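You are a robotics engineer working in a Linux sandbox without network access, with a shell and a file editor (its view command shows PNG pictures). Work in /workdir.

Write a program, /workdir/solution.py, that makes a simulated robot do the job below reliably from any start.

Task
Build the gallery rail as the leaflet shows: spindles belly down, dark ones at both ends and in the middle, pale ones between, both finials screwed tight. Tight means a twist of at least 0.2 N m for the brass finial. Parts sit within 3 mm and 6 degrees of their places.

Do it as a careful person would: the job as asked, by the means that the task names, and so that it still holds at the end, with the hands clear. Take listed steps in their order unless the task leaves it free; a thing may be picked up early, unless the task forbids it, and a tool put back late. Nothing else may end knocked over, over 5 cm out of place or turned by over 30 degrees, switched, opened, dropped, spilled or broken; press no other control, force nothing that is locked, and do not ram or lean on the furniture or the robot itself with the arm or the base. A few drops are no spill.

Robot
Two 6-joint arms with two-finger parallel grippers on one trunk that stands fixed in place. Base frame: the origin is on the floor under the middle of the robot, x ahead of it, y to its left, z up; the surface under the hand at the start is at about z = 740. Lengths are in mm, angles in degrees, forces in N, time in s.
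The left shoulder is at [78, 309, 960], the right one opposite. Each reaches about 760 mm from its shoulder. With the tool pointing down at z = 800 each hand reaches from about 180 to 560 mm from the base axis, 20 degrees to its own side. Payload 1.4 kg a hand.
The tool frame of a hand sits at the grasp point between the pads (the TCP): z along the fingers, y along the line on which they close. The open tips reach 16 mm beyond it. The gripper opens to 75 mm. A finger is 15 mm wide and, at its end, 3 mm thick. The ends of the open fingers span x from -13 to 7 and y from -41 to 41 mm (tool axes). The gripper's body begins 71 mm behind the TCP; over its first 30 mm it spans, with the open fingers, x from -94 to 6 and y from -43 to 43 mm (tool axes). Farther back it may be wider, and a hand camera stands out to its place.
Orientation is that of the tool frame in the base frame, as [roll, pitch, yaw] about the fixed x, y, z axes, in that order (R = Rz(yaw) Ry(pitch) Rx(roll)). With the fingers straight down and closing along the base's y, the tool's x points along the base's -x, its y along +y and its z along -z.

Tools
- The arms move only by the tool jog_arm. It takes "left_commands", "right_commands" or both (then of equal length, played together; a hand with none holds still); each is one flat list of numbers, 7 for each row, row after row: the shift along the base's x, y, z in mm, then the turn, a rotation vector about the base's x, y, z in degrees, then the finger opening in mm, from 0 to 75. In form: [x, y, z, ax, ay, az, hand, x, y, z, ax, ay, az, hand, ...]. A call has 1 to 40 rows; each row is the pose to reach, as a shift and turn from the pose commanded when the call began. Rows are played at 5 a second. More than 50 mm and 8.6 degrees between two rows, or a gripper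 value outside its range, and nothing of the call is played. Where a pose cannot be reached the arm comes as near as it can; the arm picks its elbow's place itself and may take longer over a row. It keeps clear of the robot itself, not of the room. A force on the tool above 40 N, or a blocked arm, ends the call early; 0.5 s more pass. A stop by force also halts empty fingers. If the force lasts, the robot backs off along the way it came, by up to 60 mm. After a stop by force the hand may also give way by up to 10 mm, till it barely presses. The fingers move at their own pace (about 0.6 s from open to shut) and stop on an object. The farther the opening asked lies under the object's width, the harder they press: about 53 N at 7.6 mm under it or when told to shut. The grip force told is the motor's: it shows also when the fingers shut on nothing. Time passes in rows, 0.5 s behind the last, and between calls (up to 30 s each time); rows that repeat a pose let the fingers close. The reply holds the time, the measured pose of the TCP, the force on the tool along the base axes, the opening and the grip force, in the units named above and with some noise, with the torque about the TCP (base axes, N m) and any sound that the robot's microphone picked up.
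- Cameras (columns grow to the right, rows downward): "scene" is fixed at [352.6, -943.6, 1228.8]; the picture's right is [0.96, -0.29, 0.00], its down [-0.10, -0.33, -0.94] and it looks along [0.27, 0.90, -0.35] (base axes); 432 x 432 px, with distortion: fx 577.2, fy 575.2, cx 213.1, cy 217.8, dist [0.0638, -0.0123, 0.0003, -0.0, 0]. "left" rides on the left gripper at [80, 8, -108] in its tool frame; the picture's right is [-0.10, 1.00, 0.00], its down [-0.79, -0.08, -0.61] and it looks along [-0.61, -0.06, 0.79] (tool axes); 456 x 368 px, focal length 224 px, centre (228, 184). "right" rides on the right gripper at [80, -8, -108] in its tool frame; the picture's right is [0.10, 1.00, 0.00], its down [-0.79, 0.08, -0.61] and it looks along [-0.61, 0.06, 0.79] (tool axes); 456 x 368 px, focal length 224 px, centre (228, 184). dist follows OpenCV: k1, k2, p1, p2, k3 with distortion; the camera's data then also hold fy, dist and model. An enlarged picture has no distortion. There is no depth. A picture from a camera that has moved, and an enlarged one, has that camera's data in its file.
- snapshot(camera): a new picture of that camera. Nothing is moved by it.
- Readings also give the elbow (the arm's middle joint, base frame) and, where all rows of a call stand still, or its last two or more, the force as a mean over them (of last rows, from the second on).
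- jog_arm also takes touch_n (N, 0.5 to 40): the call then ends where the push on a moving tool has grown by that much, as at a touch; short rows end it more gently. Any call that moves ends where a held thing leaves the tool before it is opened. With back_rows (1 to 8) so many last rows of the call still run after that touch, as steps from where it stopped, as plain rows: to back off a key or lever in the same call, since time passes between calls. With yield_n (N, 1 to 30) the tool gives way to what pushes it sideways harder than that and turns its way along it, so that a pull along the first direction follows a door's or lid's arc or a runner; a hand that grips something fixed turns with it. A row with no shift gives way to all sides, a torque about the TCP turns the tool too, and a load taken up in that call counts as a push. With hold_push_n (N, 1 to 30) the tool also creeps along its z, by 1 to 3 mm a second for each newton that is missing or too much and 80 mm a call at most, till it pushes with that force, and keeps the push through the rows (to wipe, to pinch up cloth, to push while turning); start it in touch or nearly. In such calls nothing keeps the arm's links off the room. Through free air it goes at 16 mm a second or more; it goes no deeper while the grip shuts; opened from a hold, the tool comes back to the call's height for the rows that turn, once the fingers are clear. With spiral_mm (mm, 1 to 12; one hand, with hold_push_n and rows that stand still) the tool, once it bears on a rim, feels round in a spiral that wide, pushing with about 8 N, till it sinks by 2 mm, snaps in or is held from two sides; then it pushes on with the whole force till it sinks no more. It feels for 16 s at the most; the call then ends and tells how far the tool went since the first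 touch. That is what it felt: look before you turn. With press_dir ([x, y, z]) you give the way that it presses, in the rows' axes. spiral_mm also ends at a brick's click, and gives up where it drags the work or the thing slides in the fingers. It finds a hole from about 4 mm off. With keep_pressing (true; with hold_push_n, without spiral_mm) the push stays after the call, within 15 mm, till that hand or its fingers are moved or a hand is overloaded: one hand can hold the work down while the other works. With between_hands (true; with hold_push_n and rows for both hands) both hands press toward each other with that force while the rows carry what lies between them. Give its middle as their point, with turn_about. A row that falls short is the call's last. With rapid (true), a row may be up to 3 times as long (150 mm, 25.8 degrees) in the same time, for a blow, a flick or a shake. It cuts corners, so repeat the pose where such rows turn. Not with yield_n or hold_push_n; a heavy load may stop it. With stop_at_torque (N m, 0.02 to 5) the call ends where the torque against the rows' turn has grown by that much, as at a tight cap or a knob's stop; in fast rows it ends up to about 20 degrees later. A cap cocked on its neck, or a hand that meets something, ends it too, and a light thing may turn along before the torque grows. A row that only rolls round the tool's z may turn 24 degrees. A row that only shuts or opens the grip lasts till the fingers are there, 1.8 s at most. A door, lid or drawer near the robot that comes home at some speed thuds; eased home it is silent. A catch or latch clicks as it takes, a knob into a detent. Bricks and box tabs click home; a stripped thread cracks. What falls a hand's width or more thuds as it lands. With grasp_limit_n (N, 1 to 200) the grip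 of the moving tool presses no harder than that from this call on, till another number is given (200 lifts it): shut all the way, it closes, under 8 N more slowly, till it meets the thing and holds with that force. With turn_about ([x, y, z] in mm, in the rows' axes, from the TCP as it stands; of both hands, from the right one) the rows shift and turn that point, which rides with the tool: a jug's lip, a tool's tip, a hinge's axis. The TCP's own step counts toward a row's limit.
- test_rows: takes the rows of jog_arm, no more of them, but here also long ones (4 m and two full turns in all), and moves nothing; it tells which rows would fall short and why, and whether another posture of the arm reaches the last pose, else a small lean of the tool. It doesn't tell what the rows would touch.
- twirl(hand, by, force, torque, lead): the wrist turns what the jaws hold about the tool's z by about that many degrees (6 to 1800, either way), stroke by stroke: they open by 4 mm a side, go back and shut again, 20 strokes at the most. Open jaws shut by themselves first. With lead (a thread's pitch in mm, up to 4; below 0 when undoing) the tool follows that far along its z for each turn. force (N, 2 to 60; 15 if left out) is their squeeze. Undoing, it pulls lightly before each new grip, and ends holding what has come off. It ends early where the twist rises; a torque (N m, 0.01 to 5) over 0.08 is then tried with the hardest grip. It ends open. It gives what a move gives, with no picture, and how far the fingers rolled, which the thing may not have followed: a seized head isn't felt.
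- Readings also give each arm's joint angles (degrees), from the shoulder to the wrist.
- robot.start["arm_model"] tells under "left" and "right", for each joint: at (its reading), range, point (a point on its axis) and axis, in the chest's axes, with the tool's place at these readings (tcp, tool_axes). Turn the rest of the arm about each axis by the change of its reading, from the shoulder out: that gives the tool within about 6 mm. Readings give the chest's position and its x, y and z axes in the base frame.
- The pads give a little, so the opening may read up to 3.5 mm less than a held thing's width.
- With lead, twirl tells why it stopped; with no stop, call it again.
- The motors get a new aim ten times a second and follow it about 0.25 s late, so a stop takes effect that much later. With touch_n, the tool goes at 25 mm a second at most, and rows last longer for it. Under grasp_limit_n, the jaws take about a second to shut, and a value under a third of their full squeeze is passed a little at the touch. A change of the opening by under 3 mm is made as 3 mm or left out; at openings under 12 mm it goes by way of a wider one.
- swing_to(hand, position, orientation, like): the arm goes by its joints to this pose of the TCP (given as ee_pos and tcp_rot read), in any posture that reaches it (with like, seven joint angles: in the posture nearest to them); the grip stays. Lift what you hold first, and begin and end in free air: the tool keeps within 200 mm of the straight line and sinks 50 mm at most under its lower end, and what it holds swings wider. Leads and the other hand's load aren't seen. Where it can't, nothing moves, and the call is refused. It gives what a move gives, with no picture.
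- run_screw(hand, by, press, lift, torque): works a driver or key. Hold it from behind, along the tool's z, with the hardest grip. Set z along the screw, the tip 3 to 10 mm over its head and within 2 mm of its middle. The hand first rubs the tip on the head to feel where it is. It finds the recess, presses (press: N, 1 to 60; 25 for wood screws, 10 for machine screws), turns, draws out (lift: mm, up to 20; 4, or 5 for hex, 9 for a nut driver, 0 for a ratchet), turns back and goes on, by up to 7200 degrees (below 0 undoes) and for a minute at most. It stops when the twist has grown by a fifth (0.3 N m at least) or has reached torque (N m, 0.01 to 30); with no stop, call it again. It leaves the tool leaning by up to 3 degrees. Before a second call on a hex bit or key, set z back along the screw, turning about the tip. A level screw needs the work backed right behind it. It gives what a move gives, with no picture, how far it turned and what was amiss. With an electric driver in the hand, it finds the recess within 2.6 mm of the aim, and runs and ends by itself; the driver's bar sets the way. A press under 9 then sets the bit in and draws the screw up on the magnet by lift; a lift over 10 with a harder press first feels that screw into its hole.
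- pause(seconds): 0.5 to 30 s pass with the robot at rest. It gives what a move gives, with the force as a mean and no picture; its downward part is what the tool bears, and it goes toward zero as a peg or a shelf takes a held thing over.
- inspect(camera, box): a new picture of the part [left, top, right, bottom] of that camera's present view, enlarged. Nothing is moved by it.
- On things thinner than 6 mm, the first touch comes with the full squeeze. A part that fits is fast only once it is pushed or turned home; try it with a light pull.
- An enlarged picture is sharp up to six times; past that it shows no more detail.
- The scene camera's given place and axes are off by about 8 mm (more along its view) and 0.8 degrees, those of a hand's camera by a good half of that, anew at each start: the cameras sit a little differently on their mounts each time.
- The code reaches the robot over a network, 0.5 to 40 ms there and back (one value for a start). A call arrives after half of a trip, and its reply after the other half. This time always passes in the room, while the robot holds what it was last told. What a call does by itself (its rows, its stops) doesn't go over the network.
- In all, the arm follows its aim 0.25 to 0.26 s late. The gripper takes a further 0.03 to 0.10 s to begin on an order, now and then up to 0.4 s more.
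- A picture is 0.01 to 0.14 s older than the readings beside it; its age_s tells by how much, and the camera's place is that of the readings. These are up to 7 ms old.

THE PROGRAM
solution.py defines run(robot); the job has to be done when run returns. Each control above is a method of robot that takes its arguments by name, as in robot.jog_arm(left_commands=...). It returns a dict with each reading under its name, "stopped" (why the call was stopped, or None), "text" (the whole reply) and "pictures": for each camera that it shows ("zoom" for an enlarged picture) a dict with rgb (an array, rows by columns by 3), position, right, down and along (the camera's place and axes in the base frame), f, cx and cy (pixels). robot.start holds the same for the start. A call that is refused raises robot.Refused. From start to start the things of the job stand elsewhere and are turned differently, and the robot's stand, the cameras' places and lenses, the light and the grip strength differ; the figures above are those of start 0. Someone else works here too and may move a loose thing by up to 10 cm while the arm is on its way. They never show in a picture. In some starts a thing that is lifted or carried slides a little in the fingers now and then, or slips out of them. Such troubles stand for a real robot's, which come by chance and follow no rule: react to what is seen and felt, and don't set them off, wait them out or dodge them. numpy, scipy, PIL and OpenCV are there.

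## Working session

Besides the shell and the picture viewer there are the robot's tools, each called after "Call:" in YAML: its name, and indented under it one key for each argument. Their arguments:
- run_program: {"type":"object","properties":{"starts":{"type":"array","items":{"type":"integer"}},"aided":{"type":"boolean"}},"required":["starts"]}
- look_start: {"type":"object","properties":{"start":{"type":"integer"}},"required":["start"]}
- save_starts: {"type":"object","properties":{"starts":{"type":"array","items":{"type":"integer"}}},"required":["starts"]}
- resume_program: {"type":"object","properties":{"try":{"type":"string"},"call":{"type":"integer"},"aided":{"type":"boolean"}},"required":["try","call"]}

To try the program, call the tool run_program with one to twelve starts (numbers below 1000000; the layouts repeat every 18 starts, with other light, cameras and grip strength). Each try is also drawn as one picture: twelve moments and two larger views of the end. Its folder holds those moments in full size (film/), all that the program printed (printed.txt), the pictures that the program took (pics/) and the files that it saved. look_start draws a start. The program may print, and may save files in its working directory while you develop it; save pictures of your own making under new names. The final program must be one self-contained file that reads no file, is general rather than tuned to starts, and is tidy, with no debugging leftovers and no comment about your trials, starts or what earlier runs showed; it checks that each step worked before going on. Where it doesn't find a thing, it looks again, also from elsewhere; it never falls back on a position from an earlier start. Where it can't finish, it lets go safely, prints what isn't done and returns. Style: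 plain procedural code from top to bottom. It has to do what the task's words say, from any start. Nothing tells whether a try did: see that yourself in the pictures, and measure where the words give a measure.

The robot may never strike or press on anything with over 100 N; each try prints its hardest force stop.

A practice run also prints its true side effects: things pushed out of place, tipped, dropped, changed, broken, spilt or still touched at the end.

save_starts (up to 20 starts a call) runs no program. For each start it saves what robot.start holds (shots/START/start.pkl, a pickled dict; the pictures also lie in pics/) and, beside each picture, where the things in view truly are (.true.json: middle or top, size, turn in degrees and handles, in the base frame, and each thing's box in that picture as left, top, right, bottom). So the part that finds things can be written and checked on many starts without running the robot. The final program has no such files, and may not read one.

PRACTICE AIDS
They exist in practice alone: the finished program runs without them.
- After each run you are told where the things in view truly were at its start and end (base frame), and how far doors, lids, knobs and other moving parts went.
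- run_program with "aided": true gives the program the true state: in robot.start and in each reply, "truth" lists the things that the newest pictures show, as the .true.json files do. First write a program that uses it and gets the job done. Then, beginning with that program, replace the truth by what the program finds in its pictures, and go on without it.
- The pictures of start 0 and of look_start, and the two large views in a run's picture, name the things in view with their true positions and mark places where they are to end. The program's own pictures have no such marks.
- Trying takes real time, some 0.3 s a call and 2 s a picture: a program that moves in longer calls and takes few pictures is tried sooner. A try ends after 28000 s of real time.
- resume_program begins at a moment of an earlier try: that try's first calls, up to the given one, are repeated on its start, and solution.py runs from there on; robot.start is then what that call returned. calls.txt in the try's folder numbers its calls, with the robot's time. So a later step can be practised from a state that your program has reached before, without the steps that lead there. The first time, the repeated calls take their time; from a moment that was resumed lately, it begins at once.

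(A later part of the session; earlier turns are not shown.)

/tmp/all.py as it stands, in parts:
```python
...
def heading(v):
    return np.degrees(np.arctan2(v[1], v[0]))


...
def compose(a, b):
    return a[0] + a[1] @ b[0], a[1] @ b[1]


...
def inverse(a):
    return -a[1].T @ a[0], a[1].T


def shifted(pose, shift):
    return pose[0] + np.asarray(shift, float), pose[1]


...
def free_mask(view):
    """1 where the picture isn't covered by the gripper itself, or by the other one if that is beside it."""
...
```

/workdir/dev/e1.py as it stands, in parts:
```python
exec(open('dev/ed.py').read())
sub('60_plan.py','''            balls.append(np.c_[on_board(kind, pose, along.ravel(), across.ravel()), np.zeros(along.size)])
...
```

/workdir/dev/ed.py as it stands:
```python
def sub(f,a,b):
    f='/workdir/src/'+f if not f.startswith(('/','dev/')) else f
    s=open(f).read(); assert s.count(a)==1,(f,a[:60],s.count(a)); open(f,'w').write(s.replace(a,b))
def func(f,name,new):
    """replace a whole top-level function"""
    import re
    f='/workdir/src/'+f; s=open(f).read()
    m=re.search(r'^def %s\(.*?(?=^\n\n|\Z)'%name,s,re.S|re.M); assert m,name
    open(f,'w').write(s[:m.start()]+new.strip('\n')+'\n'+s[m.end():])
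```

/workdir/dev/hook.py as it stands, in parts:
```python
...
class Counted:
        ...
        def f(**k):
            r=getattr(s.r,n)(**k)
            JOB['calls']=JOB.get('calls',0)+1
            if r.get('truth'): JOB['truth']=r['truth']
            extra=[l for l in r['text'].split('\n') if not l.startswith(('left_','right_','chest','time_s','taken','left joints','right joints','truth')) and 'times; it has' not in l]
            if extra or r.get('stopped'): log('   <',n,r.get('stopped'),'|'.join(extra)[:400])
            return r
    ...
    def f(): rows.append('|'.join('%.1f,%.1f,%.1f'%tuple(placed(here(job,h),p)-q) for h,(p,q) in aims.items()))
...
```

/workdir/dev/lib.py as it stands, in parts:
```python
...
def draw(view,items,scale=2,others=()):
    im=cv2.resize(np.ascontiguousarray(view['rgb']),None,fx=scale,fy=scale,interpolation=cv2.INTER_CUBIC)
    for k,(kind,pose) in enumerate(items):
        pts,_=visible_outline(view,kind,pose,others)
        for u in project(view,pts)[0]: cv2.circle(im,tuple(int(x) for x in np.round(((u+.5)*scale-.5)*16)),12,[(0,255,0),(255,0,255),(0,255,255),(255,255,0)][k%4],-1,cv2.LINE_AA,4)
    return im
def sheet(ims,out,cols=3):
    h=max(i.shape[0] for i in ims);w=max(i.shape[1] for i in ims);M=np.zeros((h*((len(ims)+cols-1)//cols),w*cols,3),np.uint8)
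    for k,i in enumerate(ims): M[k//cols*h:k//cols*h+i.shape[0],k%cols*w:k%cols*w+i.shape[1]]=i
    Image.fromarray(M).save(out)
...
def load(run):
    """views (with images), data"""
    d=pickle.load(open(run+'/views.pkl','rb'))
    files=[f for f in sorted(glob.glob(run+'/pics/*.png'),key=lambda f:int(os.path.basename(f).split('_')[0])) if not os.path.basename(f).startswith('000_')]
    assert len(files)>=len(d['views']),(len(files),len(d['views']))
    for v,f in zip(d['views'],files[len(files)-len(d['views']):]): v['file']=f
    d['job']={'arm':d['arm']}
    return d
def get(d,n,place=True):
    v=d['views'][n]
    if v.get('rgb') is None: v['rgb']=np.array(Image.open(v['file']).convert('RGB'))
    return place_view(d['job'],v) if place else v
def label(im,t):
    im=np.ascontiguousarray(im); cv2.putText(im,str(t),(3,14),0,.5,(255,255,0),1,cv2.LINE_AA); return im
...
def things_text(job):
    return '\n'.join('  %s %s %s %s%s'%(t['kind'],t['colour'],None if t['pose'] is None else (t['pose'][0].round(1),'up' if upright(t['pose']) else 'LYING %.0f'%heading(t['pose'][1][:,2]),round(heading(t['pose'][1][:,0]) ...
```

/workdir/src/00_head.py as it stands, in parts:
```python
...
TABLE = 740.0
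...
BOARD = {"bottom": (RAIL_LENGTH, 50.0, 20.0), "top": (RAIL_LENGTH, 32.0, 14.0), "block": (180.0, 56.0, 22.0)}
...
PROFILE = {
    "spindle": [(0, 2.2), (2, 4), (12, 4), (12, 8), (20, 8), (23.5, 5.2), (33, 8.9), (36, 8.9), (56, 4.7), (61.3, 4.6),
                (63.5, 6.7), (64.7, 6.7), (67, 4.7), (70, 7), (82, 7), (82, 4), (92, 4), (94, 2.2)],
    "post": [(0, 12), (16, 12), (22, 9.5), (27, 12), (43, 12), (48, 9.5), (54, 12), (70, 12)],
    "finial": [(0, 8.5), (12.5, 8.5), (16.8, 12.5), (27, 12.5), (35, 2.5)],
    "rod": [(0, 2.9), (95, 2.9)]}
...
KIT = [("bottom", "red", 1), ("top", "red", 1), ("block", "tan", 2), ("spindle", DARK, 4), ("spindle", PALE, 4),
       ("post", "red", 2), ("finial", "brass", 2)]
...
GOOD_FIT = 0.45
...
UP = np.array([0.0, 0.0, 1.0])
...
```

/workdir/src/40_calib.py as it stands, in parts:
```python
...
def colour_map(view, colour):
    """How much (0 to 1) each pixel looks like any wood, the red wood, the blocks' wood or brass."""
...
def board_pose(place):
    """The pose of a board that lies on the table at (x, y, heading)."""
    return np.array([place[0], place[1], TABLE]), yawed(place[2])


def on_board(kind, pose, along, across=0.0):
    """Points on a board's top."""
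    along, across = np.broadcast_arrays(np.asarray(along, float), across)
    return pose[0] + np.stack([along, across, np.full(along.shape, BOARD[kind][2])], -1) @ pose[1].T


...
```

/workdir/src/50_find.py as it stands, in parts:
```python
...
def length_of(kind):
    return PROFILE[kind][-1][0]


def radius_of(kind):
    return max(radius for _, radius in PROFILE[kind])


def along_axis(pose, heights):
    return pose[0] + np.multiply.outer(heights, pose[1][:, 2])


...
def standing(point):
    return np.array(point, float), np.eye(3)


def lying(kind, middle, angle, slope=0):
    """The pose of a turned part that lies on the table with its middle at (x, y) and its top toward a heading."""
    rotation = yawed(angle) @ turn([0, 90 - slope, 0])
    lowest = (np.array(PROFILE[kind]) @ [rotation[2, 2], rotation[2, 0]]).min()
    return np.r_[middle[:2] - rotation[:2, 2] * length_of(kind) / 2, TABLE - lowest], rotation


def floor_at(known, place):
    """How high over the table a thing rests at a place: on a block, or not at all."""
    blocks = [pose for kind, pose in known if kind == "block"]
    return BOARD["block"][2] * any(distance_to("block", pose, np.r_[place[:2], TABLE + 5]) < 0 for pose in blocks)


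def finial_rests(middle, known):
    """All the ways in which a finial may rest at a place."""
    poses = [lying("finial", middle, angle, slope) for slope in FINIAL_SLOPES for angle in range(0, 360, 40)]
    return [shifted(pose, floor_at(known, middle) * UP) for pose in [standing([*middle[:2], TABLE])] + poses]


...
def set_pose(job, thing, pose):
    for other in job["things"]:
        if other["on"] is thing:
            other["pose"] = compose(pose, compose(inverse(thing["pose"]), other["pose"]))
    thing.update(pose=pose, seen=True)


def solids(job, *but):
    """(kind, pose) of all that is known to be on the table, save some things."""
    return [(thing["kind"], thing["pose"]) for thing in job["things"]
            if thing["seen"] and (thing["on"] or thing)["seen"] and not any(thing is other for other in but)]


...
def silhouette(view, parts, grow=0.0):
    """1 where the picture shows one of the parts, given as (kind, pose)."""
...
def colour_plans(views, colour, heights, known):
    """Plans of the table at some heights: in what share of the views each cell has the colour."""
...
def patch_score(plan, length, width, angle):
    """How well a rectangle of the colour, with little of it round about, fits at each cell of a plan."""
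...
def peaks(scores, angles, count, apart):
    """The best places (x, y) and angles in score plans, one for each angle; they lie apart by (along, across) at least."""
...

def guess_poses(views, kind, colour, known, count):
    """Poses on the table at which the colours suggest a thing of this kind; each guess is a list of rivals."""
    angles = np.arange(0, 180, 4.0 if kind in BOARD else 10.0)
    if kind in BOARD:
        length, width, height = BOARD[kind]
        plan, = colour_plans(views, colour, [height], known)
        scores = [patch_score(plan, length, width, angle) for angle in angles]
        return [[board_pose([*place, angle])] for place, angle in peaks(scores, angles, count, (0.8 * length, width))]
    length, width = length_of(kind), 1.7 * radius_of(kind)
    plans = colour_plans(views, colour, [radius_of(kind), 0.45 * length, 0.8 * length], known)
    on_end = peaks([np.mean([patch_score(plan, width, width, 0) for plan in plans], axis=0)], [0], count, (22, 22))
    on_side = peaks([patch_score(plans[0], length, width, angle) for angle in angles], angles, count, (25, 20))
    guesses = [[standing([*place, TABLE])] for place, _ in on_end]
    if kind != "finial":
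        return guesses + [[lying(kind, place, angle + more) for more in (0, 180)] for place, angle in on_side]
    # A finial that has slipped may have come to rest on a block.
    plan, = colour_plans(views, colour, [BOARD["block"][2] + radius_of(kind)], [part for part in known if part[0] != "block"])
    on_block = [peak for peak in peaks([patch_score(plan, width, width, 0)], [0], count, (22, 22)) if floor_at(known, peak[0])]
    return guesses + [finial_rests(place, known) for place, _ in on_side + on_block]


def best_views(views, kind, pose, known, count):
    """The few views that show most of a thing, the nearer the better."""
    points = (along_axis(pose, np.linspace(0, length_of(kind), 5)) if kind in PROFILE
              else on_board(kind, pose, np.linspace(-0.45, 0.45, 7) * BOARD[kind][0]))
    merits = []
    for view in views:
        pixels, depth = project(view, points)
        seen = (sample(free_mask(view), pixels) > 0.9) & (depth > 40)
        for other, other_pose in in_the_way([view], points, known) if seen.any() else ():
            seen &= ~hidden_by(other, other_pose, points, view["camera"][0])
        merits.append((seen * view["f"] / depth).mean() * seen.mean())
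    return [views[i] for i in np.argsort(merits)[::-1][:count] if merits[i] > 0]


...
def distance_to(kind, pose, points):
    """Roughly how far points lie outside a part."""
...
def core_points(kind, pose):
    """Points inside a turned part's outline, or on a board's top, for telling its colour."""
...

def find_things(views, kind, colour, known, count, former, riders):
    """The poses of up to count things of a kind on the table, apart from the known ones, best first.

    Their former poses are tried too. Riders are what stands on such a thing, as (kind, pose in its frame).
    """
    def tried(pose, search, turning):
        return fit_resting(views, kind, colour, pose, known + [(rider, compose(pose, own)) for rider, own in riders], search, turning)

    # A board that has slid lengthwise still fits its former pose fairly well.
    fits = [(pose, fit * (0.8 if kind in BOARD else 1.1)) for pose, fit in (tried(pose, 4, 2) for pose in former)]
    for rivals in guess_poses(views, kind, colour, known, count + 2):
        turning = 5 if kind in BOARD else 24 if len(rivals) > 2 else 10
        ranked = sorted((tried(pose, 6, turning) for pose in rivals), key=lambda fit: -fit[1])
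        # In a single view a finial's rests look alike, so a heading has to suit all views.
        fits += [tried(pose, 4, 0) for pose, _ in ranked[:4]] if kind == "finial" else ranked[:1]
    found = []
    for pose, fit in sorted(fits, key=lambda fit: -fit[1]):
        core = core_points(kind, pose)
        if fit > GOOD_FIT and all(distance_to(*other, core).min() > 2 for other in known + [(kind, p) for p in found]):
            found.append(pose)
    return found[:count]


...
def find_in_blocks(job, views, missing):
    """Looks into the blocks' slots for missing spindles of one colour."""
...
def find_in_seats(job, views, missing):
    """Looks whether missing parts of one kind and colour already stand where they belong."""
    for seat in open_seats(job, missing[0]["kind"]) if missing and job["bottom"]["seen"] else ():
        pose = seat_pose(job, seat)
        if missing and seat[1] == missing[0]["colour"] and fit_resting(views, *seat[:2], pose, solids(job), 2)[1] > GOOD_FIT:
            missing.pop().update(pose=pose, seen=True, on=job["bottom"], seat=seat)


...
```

```bash
cd /workdir && cat dev/ed.py && python3 - <<'E'
exec(open('dev/ed.py').read())
func('50_find.py','guess_poses','''def guess_boards(views, kind, colour, known, count, floor=0.0):
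    """Poses, at some height over the table, at which the colours suggest a board of this kind."""
    (length, width, height), angles = BOARD[kind], np.arange(0, 180, 4.0)
    plan, = colour_plans(views, colour, [floor + height], known)
    scores = [patch_score(plan, length, width, angle) for angle in angles]
    return [shifted(board_pose([*place, angle]), floor * UP) for place, angle in peaks(scores, angles, count, (0.8 * length, width))]


def guess_poses(views, kind, colour, known, count):
    """Poses on the table at which the colours suggest a thing of this kind; each guess is a list of rivals."""
    if kind in BOARD:
        return [[pose] for pose in guess_boards(views, kind, colour, known, count)]
    length, width, angles = length_of(kind), 1.7 * radius_of(kind), np.arange(0, 180, 10.0)
    plans = colour_plans(views, colour, [radius_of(kind), 0.45 * length, 0.8 * length], known)
    on_end = peaks([np.mean([patch_score(plan, width, width, 0) for plan in plans], axis=0)], [0], count, (22, 22))
    on_side = peaks([patch_score(plans[0], length, width, angle) for angle in angles], angles, count, (25, 20))
    guesses = [[standing([*place, TABLE])] for place, _ in on_end]
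    if kind != "finial":
        return guesses + [[lying(kind, place, angle + more) for more in (0, 180)] for place, angle in on_side]
    # A finial that has slipped may have come to rest on a block.
    plan, = colour_plans(views, colour, [BOARD["block"][2] + radius_of(kind)], [part for part in known if part[0] != "block"])
    on_block = [peak for peak in peaks([patch_score(plan, width, width, 0)], [0], count, (22, 22)) if floor_at(known, peak[0])]
    return guesses + [finial_rests(place, known) for place, _ in on_side + on_block]
''')
sub('50_find.py','''    points = (along_axis(pose, np.linspace(0, length_of(kind), 5)) if kind in PROFILE
              else on_board(kind, pose, np.linspace(-0.45, 0.45, 7) * BOARD[kind][0]))
''','''    points = along_axis(pose, np.linspace(0, length_of(kind), 5)) if kind in PROFILE else core_points(kind, pose)
''')
func('50_find.py','find_things','''def find_things(views, kind, colour, known, count, former):
    """The poses of up to count things of a kind on the table, apart from the known ones, best first.

    Their former poses are tried too.
    """
    def tried(pose, search, turning):
        return fit_resting(views, kind, colour, pose, known, search, turning)

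    # A board that has slid lengthwise still fits its former pose fairly well.
    fits = [(pose, fit * (0.8 if kind in BOARD else 1.1)) for pose, fit in (tried(pose, 4, 2) for pose in former)]
    for rivals in guess_poses(views, kind, colour, known, count + 2):
        turning = 5 if kind in BOARD else 24 if len(rivals) > 2 else 10
        ranked = sorted((tried(pose, 6, turning) for pose in rivals), key=lambda fit: -fit[1])
        # In a single view a finial's rests look alike, so a heading has to suit all views.
        fits += [tried(pose, 4, 0) for pose, _ in ranked[:4]] if kind == "finial" else ranked[:1]
    found = []
    for pose, fit in sorted(fits, key=lambda fit: -fit[1]):
        core = core_points(kind, pose)
        if fit > GOOD_FIT and all(distance_to(*other, core).min() > 2 for other in known + [(kind, p) for p in found]):
            found.append(pose)
    return found[:count]


def wood_share(views, parts):
    """The share of the parts' silhouettes, over all views, that shows wood."""
    masks = [silhouette(view, parts, -1.5) * free_mask(view) for view in views]
    return sum((mask * colour_map(view, "wood")).sum() for mask, view in zip(masks, views)) / (np.sum(masks) + 1)


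def find_gallery(job, views):
    """Finds the bottom rail anew with all that is built onto it, going by the top rail once that is on."""
    bottom = job["bottom"]
    rail = job["top"] if job["top"]["seat"] else bottom
    parts = [thing for thing in job["things"] if thing is bottom or thing["seat"]]
    kind, former, fits = rail["kind"], rail["pose"], []

    def moved(things, pose):
        return [(thing["kind"], compose(pose, compose(inverse(former), thing["pose"]))) for thing in things]

    for guess in [former] + guess_boards(views, kind, "red", [], 3, former[0][2] - TABLE):
        pose, fit = fit_resting(views, kind, "red", guess, moved([thing for thing in parts if thing is not rail], guess), 6, 5)
        # One rail's outline may fit on the other's face, but then the rest stands where there is no wood.
        fits.append((fit * wood_share(views, moved(parts, pose)) ** 4 * (0.9 if guess is former else 1), pose))
    fit, pose = max(fits, key=lambda option: option[0])
    set_pose(job, bottom, moved([bottom], pose)[0][1])
    bottom["seen"] = fit > GOOD_FIT
''')
func('50_find.py','survey','''def lose_missing(job, views):
    """Looks at the posts and spindles that were built in, and notes those that are gone. Gives them."""
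    gone = [thing for thing in job["things"] if thing["kind"] in ("post", "spindle") and thing["seat"]
            and fit_resting(views, thing["kind"], thing["colour"], thing["pose"], solids(job, thing), 3)[1] < GOOD_FIT * 2 / 3]
    for thing in gone:
        thing.update(seen=False, on=None, seat=None)
    return gone


def survey(job, views):
    """Finds the gallery and all loose things anew in the views."""
    for thing in job["things"]:
        if thing["on"] and not thing["seat"]:
            thing.update(seen=False, on=None)
    find_gallery(job, views)
    if job["bottom"]["seen"]:
        lose_missing(job, views)
    for kind, colour, _ in KIT[1:]:
        group = [thing for thing in job["things"] if (thing["kind"], thing["colour"]) == (kind, colour)
                 and not thing["seat"] and thing is not job["carried"]]
        former = [thing["pose"] for thing in group if thing["seen"]]
        for thing in group:
            thing["seen"] = False
        if kind == "spindle":
            find_in_blocks(job, views, list(group))
        if kind in PROFILE:
            find_in_seats(job, views, [thing for thing in group if not thing["seen"]])
        missing = [thing for thing in group if not thing["seen"]]
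        if missing:
            for thing, pose in zip(missing, find_things(views, kind, colour, solids(job), len(missing), former)):
                set_pose(job, thing, pose)
''')
E
cat > dev/sv.py <<'E'
exec(open('dev/lib.py').read())
import re,multiprocessing as mp
cv2.setNumThreads(1)
def cases():
    for run in sorted(glob.glob('runs/0[45]*')+glob.glob('runs/03[56]*')):
        if not os.path.exists(run+'/views.pkl') or not os.path.exists(run+'/out.txt'): continue
        cks=re.findall(r'c(\d+) v(\d+)\] CHECKPOINT (\w+)',open(run+'/out.txt').read())
        k=0
        for a,b in zip(cks,cks[1:]):
            if b[2]=='round' and k<2 and os.path.exists(run+'/ck_%s.pkl'%a[0]): k+=1; yield run,a[0],int(b[1]),b[0]
OUT=[]
_fr=fit_resting; _ws=wood_share
def fit_resting(views,kind,colour,pose,known,search,turning=0):
    r=_fr(views,kind,colour,pose,known,search,turning); c=sys._getframe(1).f_code.co_name
    if c=='find_gallery': OUT.append('\n    %s %s -> %s %.1f fit %.2f'%(kind,pose[0].round(0),r[0][0].round(1),heading(r[0][1][:,0]),r[1]))
    if c in('<listcomp>','lose_missing'): OUT.append(' %.2f'%r[1])
    return r
def wood_share(v,p):
    r=_ws(v,p); OUT.append(' wood %.2f '%r); return r
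def one(c):
    run,ck,last,after=c; OUT.clear()
    try:
        d=load(run); job=pickle.load(open(run+'/ck_%s.pkl'%ck,'rb')); d['job']=job
        for t in job['things']: t.setdefault('tight',False)
        views=[get(d,n) for n in range(last-28,last)]
        t=time.time(); find_gallery(job,views); OUT.append('\n   => %s %s %.1fs  seats:'%(job['bottom']['pose'][0].round(1),job['bottom']['seen'],time.time()-t)); lose_missing(job,views)
        return '%s %s %.1fs'%(run,ck,time.time()-t)+''.join(OUT)
    except Exception as e: return '%s %r'%(run,e)
if __name__=='__main__':
    with mp.Pool(6) as p:
        for r in p.imap(one,list(cases())): print(r)
E
nproc; python3 dev/sv.py 2>&1 | cut -c1-200
```

```text
def sub(f,a,b):
    f='/workdir/src/'+f if not f.startswith(('/','dev/')) else f
    s=open(f).read(); assert s.count(a)==1,(f,a[:60],s.count(a)); open(f,'w').write(s.replace(a,b))
def func(f,name,new):
    """replace a whole top-level function"""
    import re
    f='/workdir/src/'+f; s=open(f).read()
    m=re.search(r'^def %s\(.*?(?=^\n\n|\Z)'%name,s,re.S|re.M); assert m,name
    open(f,'w').write(s[:m.start()]+new.strip('\n')+'\n'+s[m.end():])
2
runs/035_start36 1659 7.9s
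    top [432.  -0. 830.] -> [429.5   0.7 830. ] 90.3 fit 0.93 wood 0.98 
    top [425.   2. 830.] -> [430.3   0.7 830. ] 90.4 fit 0.92 wood 0.97 
    top [368.   8. 830.] -> [374.6  10.7 830. ] 90.2 fit 0.55 wood 0.39 
   => [430.3   0.7 740. ] True 5.4s  seats: 0.84 0.84 0.84 0.86 0.78 0.77 0.74 0.74 0.82 0.80
runs/035_start36 1985 8.3s
    top [430.  -4. 830.] -> [427.7  -0.1 830. ] 90.4 fit 0.91 wood 0.99 
    top [425.  -1. 830.] -> [427.7  -0.1 830. ] 90.4 fit 0.91 wood 0.99 
    top [368.  -1. 830.] -> [369.3  -0.  830. ] 90.5 fit 0.50 wood 0.30 
   => [427.7  -0.1 740. ] True 5.7s  seats: 0.88 0.86 0.87 0.83 0.80 0.76 0.77 0.76 0.83 0.76
runs/035_start42 833 9.2s
    top [431.   1. 830.] -> [436.5   0.8 830. ] 89.9 fit 0.94 wood 0.98 
    top [434.   2. 830.] -> [436.5   0.8 830. ] 89.9 fit 0.94 wood 0.98 
    top [374.   5. 830.] -> [380.8   2.5 830. ] 90.0 fit 0.56 wood 0.40 
    top [404. -58. 830.] -> [410.2 -61.1 830. ] 105.0 fit 0.28 wood 0.55 
   => [436.5   0.8 740. ] True 6.6s  seats: 0.85 0.86 0.85 0.84 0.72 0.74 0.76 0.75 0.86 0.86
runs/035_start42 895 9.4s
    top [436.   4. 830.] -> [436.7   1.  830. ] 90.0 fit 0.91 wood 1.00 
    top [434.   2. 830.] -> [436.7   1.  830. ] 90.0 fit 0.91 wood 1.00 
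    top [374.  23. 830.] -> [376.5  23.4 830. ] 89.9 fit 0.40 wood 0.31 
    top [404. -58. 830.] -> [406.9 -50.5 830. ] 104.5 fit 0.30 wood 0.58 
   => [436.7   1.  740. ] True 6.8s  seats: 0.49 0.47 0.48 0.47 0.33 0.34 0.33 0.30 0.61 0.51
runs/035_start49 91 3.3s
    bottom [548.  -2. 740.] -> [548.   -1.7 740. ] 97.5 fit 0.95 wood 0.98 
    bottom [542.  -1. 740.] -> [548.   -1.7 740. ] 97.5 fit 0.95 wood 0.98 
    bottom [416. -64. 740.] -> [420.3 -62.3 740. ] 88.8 fit 0.39 wood 0.66 
    bottom [494. -28. 740.] -> [490.  -21.2 740. ] 113.8 fit 0.14 wood 0.41 
   => [548.   -1.7 740. ] True 3.3s  seats:
runs/035_start49 637 7.2s
    bottom [431.  30. 740.] -> [429.7  29.8 740. ] 90.2 fit 0.96 wood 0.99 
    bottom [425.  32. 740.] -> [429.7  29.8 740. ] 90.2 fit 0.91 wood 0.99 
    bottom [347. -64. 740.] -> [346.9 -57.1 740. ] 90.1 fit 0.44 wood 0.63 
    bottom [467. 281. 740.] -> [464.8 281.2 740. ] 77.7 fit 0.19 wood 0.60 
   => [429.7  29.8 740. ] True 5.2s  seats: 0.82 0.83 0.82 0.78 0.76 0.82 0.85
runs/036_start37 740 8.1s
    top [430.  10. 830.] -> [430.3  10.  830. ] 90.2 fit 0.94 wood 0.97 
    top [428.  11. 830.] -> [430.3  10.  830. ] 90.2 fit 0.93 wood 0.97 
    top [371.   2. 830.] -> [376.5   3.3 830. ] 90.1 fit 0.58 wood 0.41 
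    top [635. -55. 830.] -> [641.  -56.9 830. ] 89.3 fit 0.07 wood 0.08 
   => [430.3  10.  740. ] True 5.5s  seats: 0.87 0.85 0.85 0.88 0.79 0.80 0.77 0.77 0.85 0.89
runs/036_start41 806 4.4s
    top [431.  50. 830.] -> [426.1  57.2 830. ] 84.9 fit 0.00 wood 0.25 
    top [671. 155. 830.] -> [671.5 159.9 830. ] 100.2 fit 0.12 wood 0.28 
    top [374. 203. 830.] -> [375.2 208.5 830. ] 57.1 fit 0.00 wood 0.52 
   => [671.5 159.9 740. ] False 3.6s  seats: 0.00 0.00 0.01 0.00 0.00 0.00 0.00 0.00 0.00 0.00
runs/036_start41 1003 6.4s
    top [431.  50. 830.] -> [429.9  50.6 830. ] 86.9 fit 0.00 wood 0.43 
    top [260. 236. 830.] -> [260.2 234.  830. ] 83.2 fit 0.15 wood 0.26 
    top [377. 341. 830.] -> [382.8 338.2 830. ] 45.9 fit 0.15 wood 0.40 
    top [311. 215. 830.] -> [304.2 221.2 830. ] 65.3 fit 0.12 wood 0.35 
   => [382.8 338.2 740. ] False 5.4s  seats: 0.07 0.11 0.00 0.00 0.00 0.04 0.00 0.00 0.00 0.00
runs/036_start48 1029 8.8s
    top [431.  69. 830.] -> [429.1  76.6 830. ] 90.5 fit 0.83 wood 0.97 
    top [425.  77. 830.] -> [429.1  76.6 830. ] 90.5 fit 0.90 wood 0.97 
    top [371.  11. 830.] -> [375.4  11.  830. ] 90.3 fit 0.48 wood 0.41 
    top [620. 149. 830.] -> [626.1 149.8 830. ] 92.7 fit 0.07 wood 0.18 
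   => [429.1  76.6 740. ] True 5.9s  seats: 0.85 0.87 0.85 0.87 0.76 0.75 0.79 0.77 0.82 0.86
runs/036_start52 966 9.4s
    top [430. -50. 830.] -> [431.7 -50.  830. ] 90.3 fit 0.91 wood 0.97 
    top [428. -49. 830.] -> [431.7 -50.  830. ] 90.3 fit 0.89 wood 0.97 
    top [371. -10. 830.] -> [376.7 -12.8 830. ] 90.2 fit 0.56 wood 0.39 
    top [ 398. -154.  830.] -> [ 396.1 -148.9  830. ] 97.5 fit 0.13 wood 0.52 
   => [431.7 -50.  740. ] True 6.8s  seats: 0.84 0.87 0.87 0.89 0.73 0.77 0.73 0.73 0.79 0.86
runs/036_start52 1074 9.3s
    top [431. -52. 830.] -> [431.3 -50.7 830. ] 90.3 fit 0.81 wood 1.00 
    top [428. -49. 830.] -> [431.3 -50.7 830. ] 90.3 fit 0.81 wood 1.00 
    top [371. -64. 830.] -> [372.4 -60.4 830. ] 90.1 fit 0.46 wood 0.32 
    top [662. -61. 830.] -> [668.6 -60.3 830. ] 94.4 fit 0.14 wood 0.07 
   => [431.3 -50.7 740. ] True 6.4s  seats: 0.88 0.87 0.88 0.89 0.76 0.76 0.74 0.76 0.75 0.85
runs/040_start54 1067 8.1s
    top [433.   0. 830.] -> [435.    1.7 830. ] 86.4 fit 0.12 wood 0.37 
    top [380. -97. 830.] -> [387.3 -97.  830. ] 117.7 fit 0.69 wood 0.89 
    top [ 365. -136.  830.] -> [ 369.9 -134.4  830. ] 107.7 fit 0.16 wood 0.64 
    top [308. -43. 830.] -> [311.5 -41.5 830. ] 130.6 fit 0.07 wood 0.59 
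   => [387.3 -97.  740. ] False 6.6s  seats: 0.14 0.33 0.24 0.29 0.00 0.00 0.09 0.03 0.38 0.55
runs/040_start54 1118 9.6s
    top [372. -71. 830.] -> [371.7 -68.3 830. ] 117.6 fit 0.67 wood 0.91 
    top [ 383. -100.  830.] -> [387.4 -97.7 830. ] 117.8 fit 0.90 wood 0.96 
    top [ 365. -133.  830.] -> [ 367.9 -134.2  830. ] 106.7 fit 0.22 wood 0.63 
    top [ 455. -289.  830.] -> [ 450.2 -287.8  830. ] 107.2 fit 0.22 wood 0.66 
   => [387.4 -97.7 740. ] True 7.1s  seats: 0.61 0.59 0.88 0.88 0.55 0.55 0.78 0.76 0.84 0.85
runs/041_start63 944 9.1s
    top [431. -10. 830.] -> [431.   -8.1 830. ] 89.3 fit 0.91 wood 0.97 
    top [428.  -7. 830.] -> [431.   -8.1 830. ] 89.3 fit 0.91 wood 0.97 
    top [371.  -4. 830.] -> [376.9  -7.5 830. ] 89.2 fit 0.51 wood 0.41 
    top [ 632. -136.  830.] -> [ 635.1 -133.4  830. ] 94.0 fit 0.06 wood 0.08 
   => [431.   -8.1 740. ] True 6.2s  seats: 0.84 0.85 0.81 0.84 0.72 0.70 0.71 0.74 0.83 0.82
runs/041_start67 91 3.2s
    bottom [548.  -1. 740.] -> [547.1  -1.5 740. ] 97.5 fit 0.96 wood 0.98 
    bottom [542.  -1. 740.] -> [547.1  -1.4 740. ] 97.5 fit 0.95 wood 0.98 
    bottom [416. -64. 740.] -> [417.3 -58.1 740. ] 88.9 fit 0.38 wood 0.65 
    bottom [494. -25. 740.] -> [494.7 -18.5 740. ] 116.7 fit 0.16 wood 0.42 
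   => [547.1  -1.4 740. ] True 3.2s  seats:
runs/041_start67 815 9.3s
    top [431.  31. 830.] -> [429.7  32.4 830. ] 89.9 fit 0.93 wood 1.00 
    top [428.  35. 830.] -> [429.7  32.4 830. ] 89.9 fit 0.93 wood 1.00 
    top [371.  44. 830.] -> [373.1  46.  830. ] 89.8 fit 0.40 wood 0.34 
    top [653.  68. 830.] -> [660.   62.7 830. ] 95.4 fit 0.09 wood 0.06 
   => [429.7  32.4 740. ] True 6.4s  seats: 0.86 0.87 0.86 0.85 0.74 0.75 0.76 0.76 0.79 0.81
runs/041_start71 763 9.0s
    top [428.  -9. 830.] -> [427.9  -9.5 830. ] 90.5 fit 0.87 wood 0.97 
    top [425. -10. 830.] -> [427.7 -10.  830. ] 90.5 fit 0.87 wood 0.97 
    top [368.   5. 830.] -> [375.2   7.8 830. ] 90.6 fit 0.58 wood 0.42 
    top [662. -31. 830.] -> [661.8 -28.3 830. ] 87.6 fit 0.08 wood 0.07 
   => [427.7 -10.  740. ] True 6.0s  seats: 0.86 0.86 0.86 0.84 0.75 0.78 0.80 0.79 0.84 0.84
runs/041_start72 1074 8.5s
    top [433.   0. 830.] -> [433.4   0.8 830. ] 89.5 fit 0.94 wood 0.97 
    top [428.  -7. 830.] -> [432.2   0.  830. ] 89.4 fit 0.92 wood 0.98 
    top [371. -25. 830.] -> [377.8 -23.  830. ] 89.5 fit 0.58 wood 0.40 
   => [432.2   0.  740. ] True 5.6s  seats: 0.82 0.84 0.85 0.85 0.81 0.81 0.74 0.77 0.80 0.80
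runs/041_start72 1142 8.8s
    top [434.   0. 830.] -> [432.3   0.2 830. ] 89.5 fit 0.91 wood 1.00 
    top [428. -25. 830.] -> [432.1 -24.3 830. ] 89.5 fit 0.71 wood 0.94 
    top [374.  23. 830.] -> [375.2  22.8 830. ] 89.4 fit 0.37 wood 0.31 
   => [432.3   0.2 740. ] True 6.0s  seats: 0.87 0.85 0.87 0.81 0.80 0.76 0.77 0.76 0.80 0.75
runs/042_start64 1123 9.3s
    top [428.  92. 830.] -> [427.9  95.  830. ] 90.6 fit 0.94 wood 1.00 
    top [425.  95. 830.] -> [428.2  94.9 830. ] 90.6 fit 0.94 wood 1.00 
    top [368.  77. 830.] -> [374.5  78.  830. ] 90.4 fit 0.48 wood 0.42 
    top [620. -13. 830.] -> [623.2 -13.9 830. ] 86.0 fit 0.06 wood 0.07 
   => [428.2  94.9 740. ] True 6.6s  seats: 0.76 0.73 0.86 0.89 0.76 0.80 0.79 0.81 0.82 0.79
runs/042_start64 1199 9.4s
    top [428.  98. 830.] -> [427.6  95.  830. ] 90.5 fit 0.94 wood 0.99 
    top [425.  95. 830.] -> [427.6  95.  830. ] 90.6 fit 0.94 wood 0.99 
    top [371.  59. 830.] -> [371.1  64.1 830. ] 90.5 fit 0.50 wood 0.40 
    top [617. -28. 830.] -> [620.5 -33.1 830. ] 85.9 fit 0.06 wood 0.07 
   => [427.6  95.  740. ] True 6.6s  seats: 0.81 0.84 0.86 0.88 0.78 0.81 0.75 0.81 0.85 0.76
runs/043_start64 1601 8.1s
    top [428.  91. 830.] -> [428.7  95.6 830. ] 90.7 fit 0.93 wood 0.97 
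    top [425.  92. 830.] -> [429.   95.4 830. ] 90.8 fit 0.94 wood 0.97 
    top [365.  59. 830.] -> [366.5  60.  830. ] 90.5 fit 0.59 wood 0.34 
   => [429.   95.4 740. ] True 5.5s  seats: 0.86 0.86 0.88 0.90 0.75 0.75 0.81 0.79 0.85 0.86
runs/043_start64 1665 9.5s
    top [428.  91. 830.] -> [427.6  94.9 830. ] 90.6 fit 0.94 wood 1.00 
    top [425.  95. 830.] -> [428.  95. 830.] 90.6 fit 0.94 wood 1.00 
    top [368.  74. 830.] -> [374.8  71.9 830. ] 90.3 fit 0.52 wood 0.43 
    top [620. -16. 830.] -> [622.1 -14.2 830. ] 91.0 fit 0.05 wood 0.07 
   => [428.  95. 740.] True 6.7s  seats: 0.86 0.85 0.70 0.89 0.77 0.78 0.79 0.83 0.81 0.81
runs/044_start71 1140 10.4s
    top [429.  -7. 830.] -> [428.4  -7.6 830. ] 89.9 fit 0.93 wood 1.00 
    top [425. -10. 830.] -> [429.   -7.4 830. ] 90.0 fit 0.93 wood 1.00 
    top [368.  20. 830.] -> [375.3  20.7 830. ] 89.8 fit 0.49 wood 0.42 
    top [ 395. -124.  830.] -> [ 396.6 -128.   830. ] 98.4 fit 0.29 wood 0.53 
   => [429.   -7.4 740. ] True 7.5s  seats: 0.88 0.85 0.85 0.88 0.83 0.82 0.75 0.82 0.82 0.84
runs/044_start71 1214 9.6s
    top [429.  -6. 830.] -> [428.4  -7.4 830. ] 89.9 fit 0.96 wood 0.99 
    top [425. -10. 830.] -> [428.4  -7.4 830. ] 89.9 fit 0.95 wood 0.99 
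    top [377.  20. 830.] -> [383.7  22.3 830. ] 89.9 fit 0.54 wood 0.61 
    top [659. -40. 830.] -> [661.5 -42.3 830. ] 87.1 fit 0.07 wood 0.09 
   => [428.4  -7.4 740. ] True 6.6s  seats: 0.91 0.88 0.93 0.91 0.85 0.83 0.82 0.81 0.82 0.83
runs/045_start71 1659 10.3s
    top [429.  -7. 830.] -> [428.4  -7.4 830. ] 90.0 fit 0.94 wood 1.00 
    top [425.  -7. 830.] -> [428.9  -7.8 830. ] 90.0 fit 0.93 wood 1.00 
    top [368.  20. 830.] -> [375.2  20.4 830. ] 89.9 fit 0.49 wood 0.42 
    top [ 395. -124.  830.] -> [ 400.9 -122.2  830. ] 101.8 fit 0.28 wood 0.55 
   => [428.9  -7.8 740. ] True 7.3s  seats: 0.89 0.85 0.85 0.88 0.82 0.80 0.72 0.81 0.82 0.84
runs/045_start71 1760 10.5s
    top [429.  -7. 830.] -> [428.   -7.8 830. ] 89.9 fit 0.93 wood 1.00 
    top [425.  -7. 830.] -> [428.   -7.7 830. ] 89.9 fit 0.92 wood 1.00 
    top [368.  20. 830.] -> [375.1  24.9 830. ] 89.9 fit 0.48 wood 0.43 
    top [ 395. -124.  830.] -> [ 396.6 -127.8  830. ] 99.1 fit 0.29 wood 0.49 
   => [428.   -7.7 740. ] True 7.4s  seats: 0.89 0.85 0.87 0.87 0.81 0.75 0.78 0.83 0.81 0.83
runs/046_start71 2113 10.4s
    top [429.  -7. 830.] -> [428.3  -7.9 830. ] 89.9 fit 0.93 wood 1.00 
    top [425.  -7. 830.] -> [428.  -8. 830.] 89.9 fit 0.92 wood 1.00 
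    top [371.  50. 830.] -> [371.3  49.  830. ] 89.9 fit 0.49 wood 0.40 
    top [ 398. -151.  830.] -> [ 394.2 -150.   830. ] 99.1 fit 0.19 wood 0.45 
   => [428.  -8. 740.] True 7.5s  seats: 0.89 0.88 0.86 0.86 0.83 0.73 0.74 0.81 0.82 0.85
runs/046_start71 2212 10.7s
    top [428.  -7. 830.] -> [428.4  -7.4 830. ] 89.9 fit 0.93 wood 1.00 
    top [425.  -7. 830.] -> [428.4  -7.4 830. ] 89.9 fit 0.92 wood 1.00 
    top [371.  50. 830.] -> [371.7  48.5 830. ] 89.9 fit 0.49 wood 0.40 
    top [ 398. -151.  830.] -> [ 395.7 -154.9  830. ] 100.0 fit 0.20 wood 0.46 
   => [428.4  -7.4 740. ] True 7.6s  seats: 0.88 0.84 0.86 0.89 0.77 0.76 0.78 0.83 0.81 0.83
runs/047_start77 170 3.3s
    bottom [433.  50. 740.] -> [431.5  50.  740. ] 90.1 fit 0.95 wood 0.98 
    bottom [428.  53. 740.] -> [431.5  50.  740. ] 90.1 fit 0.96 wood 0.98 
    bottom [344.  38. 740.] -> [345.6  33.8 740. ] 90.3 fit 0.45 wood 0.69 
    bottom [386. 326. 740.] -> [388.3 321.7 740. ] 104.9 fit 0.06 wood 0.47 
   => [431.5  50.  740. ] True 3.3s  seats:
runs/047_start77 872 9.7s
    top [434.  49. 830.] -> [433.2  50.3 830. ] 90.1 fit 0.93 wood 0.98 
    top [431.  53. 830.] -> [433.2  50.3 830. ] 90.1 fit 0.91 wood 0.98 
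    top [380. -19. 830.] -> [385.9 -17.1 830. ] 90.2 fit 0.53 wood 0.54 
    top [707. 119. 830.] -> [704.5 118.9 830. ] 90.0 fit 0.11 wood 0.17 
   => [433.2  50.3 740. ] True 6.7s  seats: 0.89 0.87 0.87 0.87 0.79 0.81 0.77 0.77 0.86 0.87
runs/047_start80 1005 9.5s
    top [428. -39. 830.] -> [430.8 -37.4 830. ] 89.6 fit 0.93 wood 0.99 
    top [428. -40. 830.] -> [431.5 -37.9 830. ] 89.5 fit 0.93 wood 1.00 
    top [371. -49. 830.] -> [376.4 -50.6 830. ] 89.3 fit 0.49 wood 0.40 
    top [632. -25. 830.] -> [638.7 -27.3 830. ] 83.7 fit 0.09 wood 0.07 
   => [431.5 -37.9 740. ] True 6.7s  seats: 0.81 0.83 0.80 0.82 0.66 0.69 0.73 0.72 0.83 0.77
runs/047_start80 1057 8.4s
    top [431. -39. 830.] -> [431.6 -37.5 830. ] 89.4 fit 0.92 wood 0.99 
    top [428. -40. 830.] -> [431.6 -37.5 830. ] 89.4 fit 0.92 wood 0.99 
    top [380.  -4. 830.] -> [385.1  -8.8 830. ] 89.3 fit 0.54 wood 0.56 
    top [632. -19. 830.] -> [636.4 -19.5 830. ] 86.4 fit 0.08 wood 0.07 
   => [431.6 -37.5 740. ] True 6.3s  seats: 0.85 0.85 0.85 0.86 0.73 0.78 0.72 0.75 0.82 0.83
runs/047_start88 945 8.3s
    top [431. -49. 830.] -> [433.1 -48.1 830. ] 90.1 fit 0.85 wood 1.00 
    top [428. -49. 830.] -> [433.1 -48.1 830. ] 90.1 fit 0.84 wood 1.00 
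    top [374. -67. 830.] -> [374.4 -66.  830. ] 90.1 fit 0.56 wood 0.36 
    top [668. -61. 830.] -> [666.9 -64.7 830. ] 97.0 fit 0.05 wood 0.06 
   => [433.1 -48.1 740. ] True 6.4s  seats: 0.86 0.87 0.86 0.84 0.76 0.76 0.75 0.74 0.76 0.80
runs/050_start96 789 6.7s
    top [430.   0. 830.] -> [432.7   1.8 830. ] 90.0 fit 0.92 wood 1.00 
    top [428.   5. 830.] -> [432.7   1.8 830. ] 90.0 fit 0.92 wood 1.00 
    top [371. -25. 830.] -> [370.2 -18.3 830. ] 90.0 fit 0.49 wood 0.33 
    top [398. 119. 830.] -> [403.  117.2 830. ] 75.1 fit 0.26 wood 0.56 
   => [432.7   1.8 740. ] True 5.8s  seats: 0.87 0.87 0.86 0.88 0.78 0.80 0.76 0.79 0.83 0.86
runs/050_start96 842 4.5s
    top [475. -35. 830.] -> [479.7 -36.  830. ] 89.1 fit 0.28 wood 0.64 
    top [431. -16. 830.] -> [428.9 -15.9 830. ] 88.9 fit 0.39 wood 0.35 
    top [488.  17. 830.] -> [481.2  17.  830. ] 90.5 fit 0.22 wood 0.65 
    top [620. -16. 830.] -> [625.9 -13.3 830. ] 82.9 fit 0.07 wood 0.23 
   => [479.7 -36.  740. ] False 4.1s  seats: 0.07 0.12 0.11 0.12 0.09 0.00 0.02 0.01 0.19 0.12
```

```bash
cd /workdir && cat > dev/sv2.py <<'E'
exec(open('dev/sv.py').read().split("if __name__")[0])
for c in cases():
    if c[0].endswith('035_start42') and c[1]=='895':
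        run,ck,last,_=c; d=load(run); job=pickle.load(open(run+'/ck_%s.pkl'%ck,'rb')); d['job']=job
        views=[get(d,n) for n in range(last-28,last)]
        find_gallery(job,views); print(things_text(job)); used=set()
        for t in job['things']:
            if t['kind'] in('post','spindle'):
                b=best_views(views,t['kind'],t['pose'],solids(job,t),4); used|={v['n'] for v in b}
                print(t['kind'],[(v['n'],round(fit_resting([v],t['kind'],t['colour'],t['pose'],solids(job,t),3)[1],2)) for v in b])
        sheet([label(draw(get(d,n),[s for s in solids(job) if s[0] in PROFILE],1),n) for n in sorted(used)][:6],'out/f.png',3)
E
python3 dev/sv2.py 2>&1 | cut -c1-200
```

```text
  bottom red (array([436.7,   1. , 740. ]), 'up', 90) 
  top red (array([436.7,   1. , 830. ]), 'up', 90) UNSEEN done
  block tan (array([521.4, 309.7, 740. ]), 'up', -2) 
  block tan (array([ 504.1, -313. ,  740. ]), 'up', 2) 
  spindle red (array([436.7, -22.9, 748. ]), 'up', 30)  done
  spindle red (array([ 436.8, -166.2,  748. ]), 'up', 15)  done
  spindle red (array([436.7,  24.9, 748. ]), 'up', -30)  done
  spindle red (array([436.6, 168.2, 748. ]), 'up', -15)  done
  spindle tan (array([436.7, -70.7, 748. ]), 'up', 30)  done
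  spindle tan (array([ 436.8, -118.4,  748. ]), 'up', 30)  done
  spindle tan (array([436.7,  72.7, 748. ]), 'up', -30)  done
  spindle tan (array([436.7, 120.5, 748. ]), 'up', -30)  done
  post red (array([436.6, 216. , 760. ]), 'up', -15)  done
  post red (array([ 436.8, -214. ,  760. ]), 'up', 15)  done
  finial brass (array([ 513.6, -442.7,  740. ]), 'up', 0) 
  finial brass (array([436.6, 216. , 850. ]), 'up', -15)  done
  rod None (array([436.6, 216. , 760. ]), 'up', 90)  done
  rod None (array([ 436.8, -214. ,  760. ]), 'up', 90)  done
spindle [(198, np.float64(0.48)), (213, np.float64(0.49)), (205, np.float64(0.49)), (190, np.float64(0.5))]
spindle [(217, np.float64(0.47)), (213, np.float64(0.43)), (204, np.float64(0.5)), (211, np.float64(0.48))]
spindle [(198, np.float64(0.47)), (213, np.float64(0.48)), (190, np.float64(0.49)), (205, np.float64(0.49))]
spindle [(202, np.float64(0.46)), (198, np.float64(0.46)), (191, np.float64(0.49)), (196, np.float64(0.53))]
spindle [(213, np.float64(0.24)), (204, np.float64(0.39)), (190, np.float64(0.37)), (211, np.float64(0.42))]
spindle [(213, np.float64(0.26)), (204, np.float64(0.39)), (211, np.float64(0.37)), (217, np.float64(0.13))]
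spindle [(198, np.float64(0.21)), (191, np.float64(0.37)), (205, np.float64(0.4)), (213, np.float64(0.34))]
spindle [(198, np.float64(0.22)), (191, np.float64(0.39)), (196, np.float64(0.3)), (202, np.float64(0.07))]
post [(203, np.float64(0.63)), (191, np.float64(0.57)), (196, np.float64(0.62)), (198, np.float64(0.38))]
post [(213, np.float64(0.44)), (216, np.float64(0.52)), (204, np.float64(0.57)), (211, np.float64(0.63))]
```

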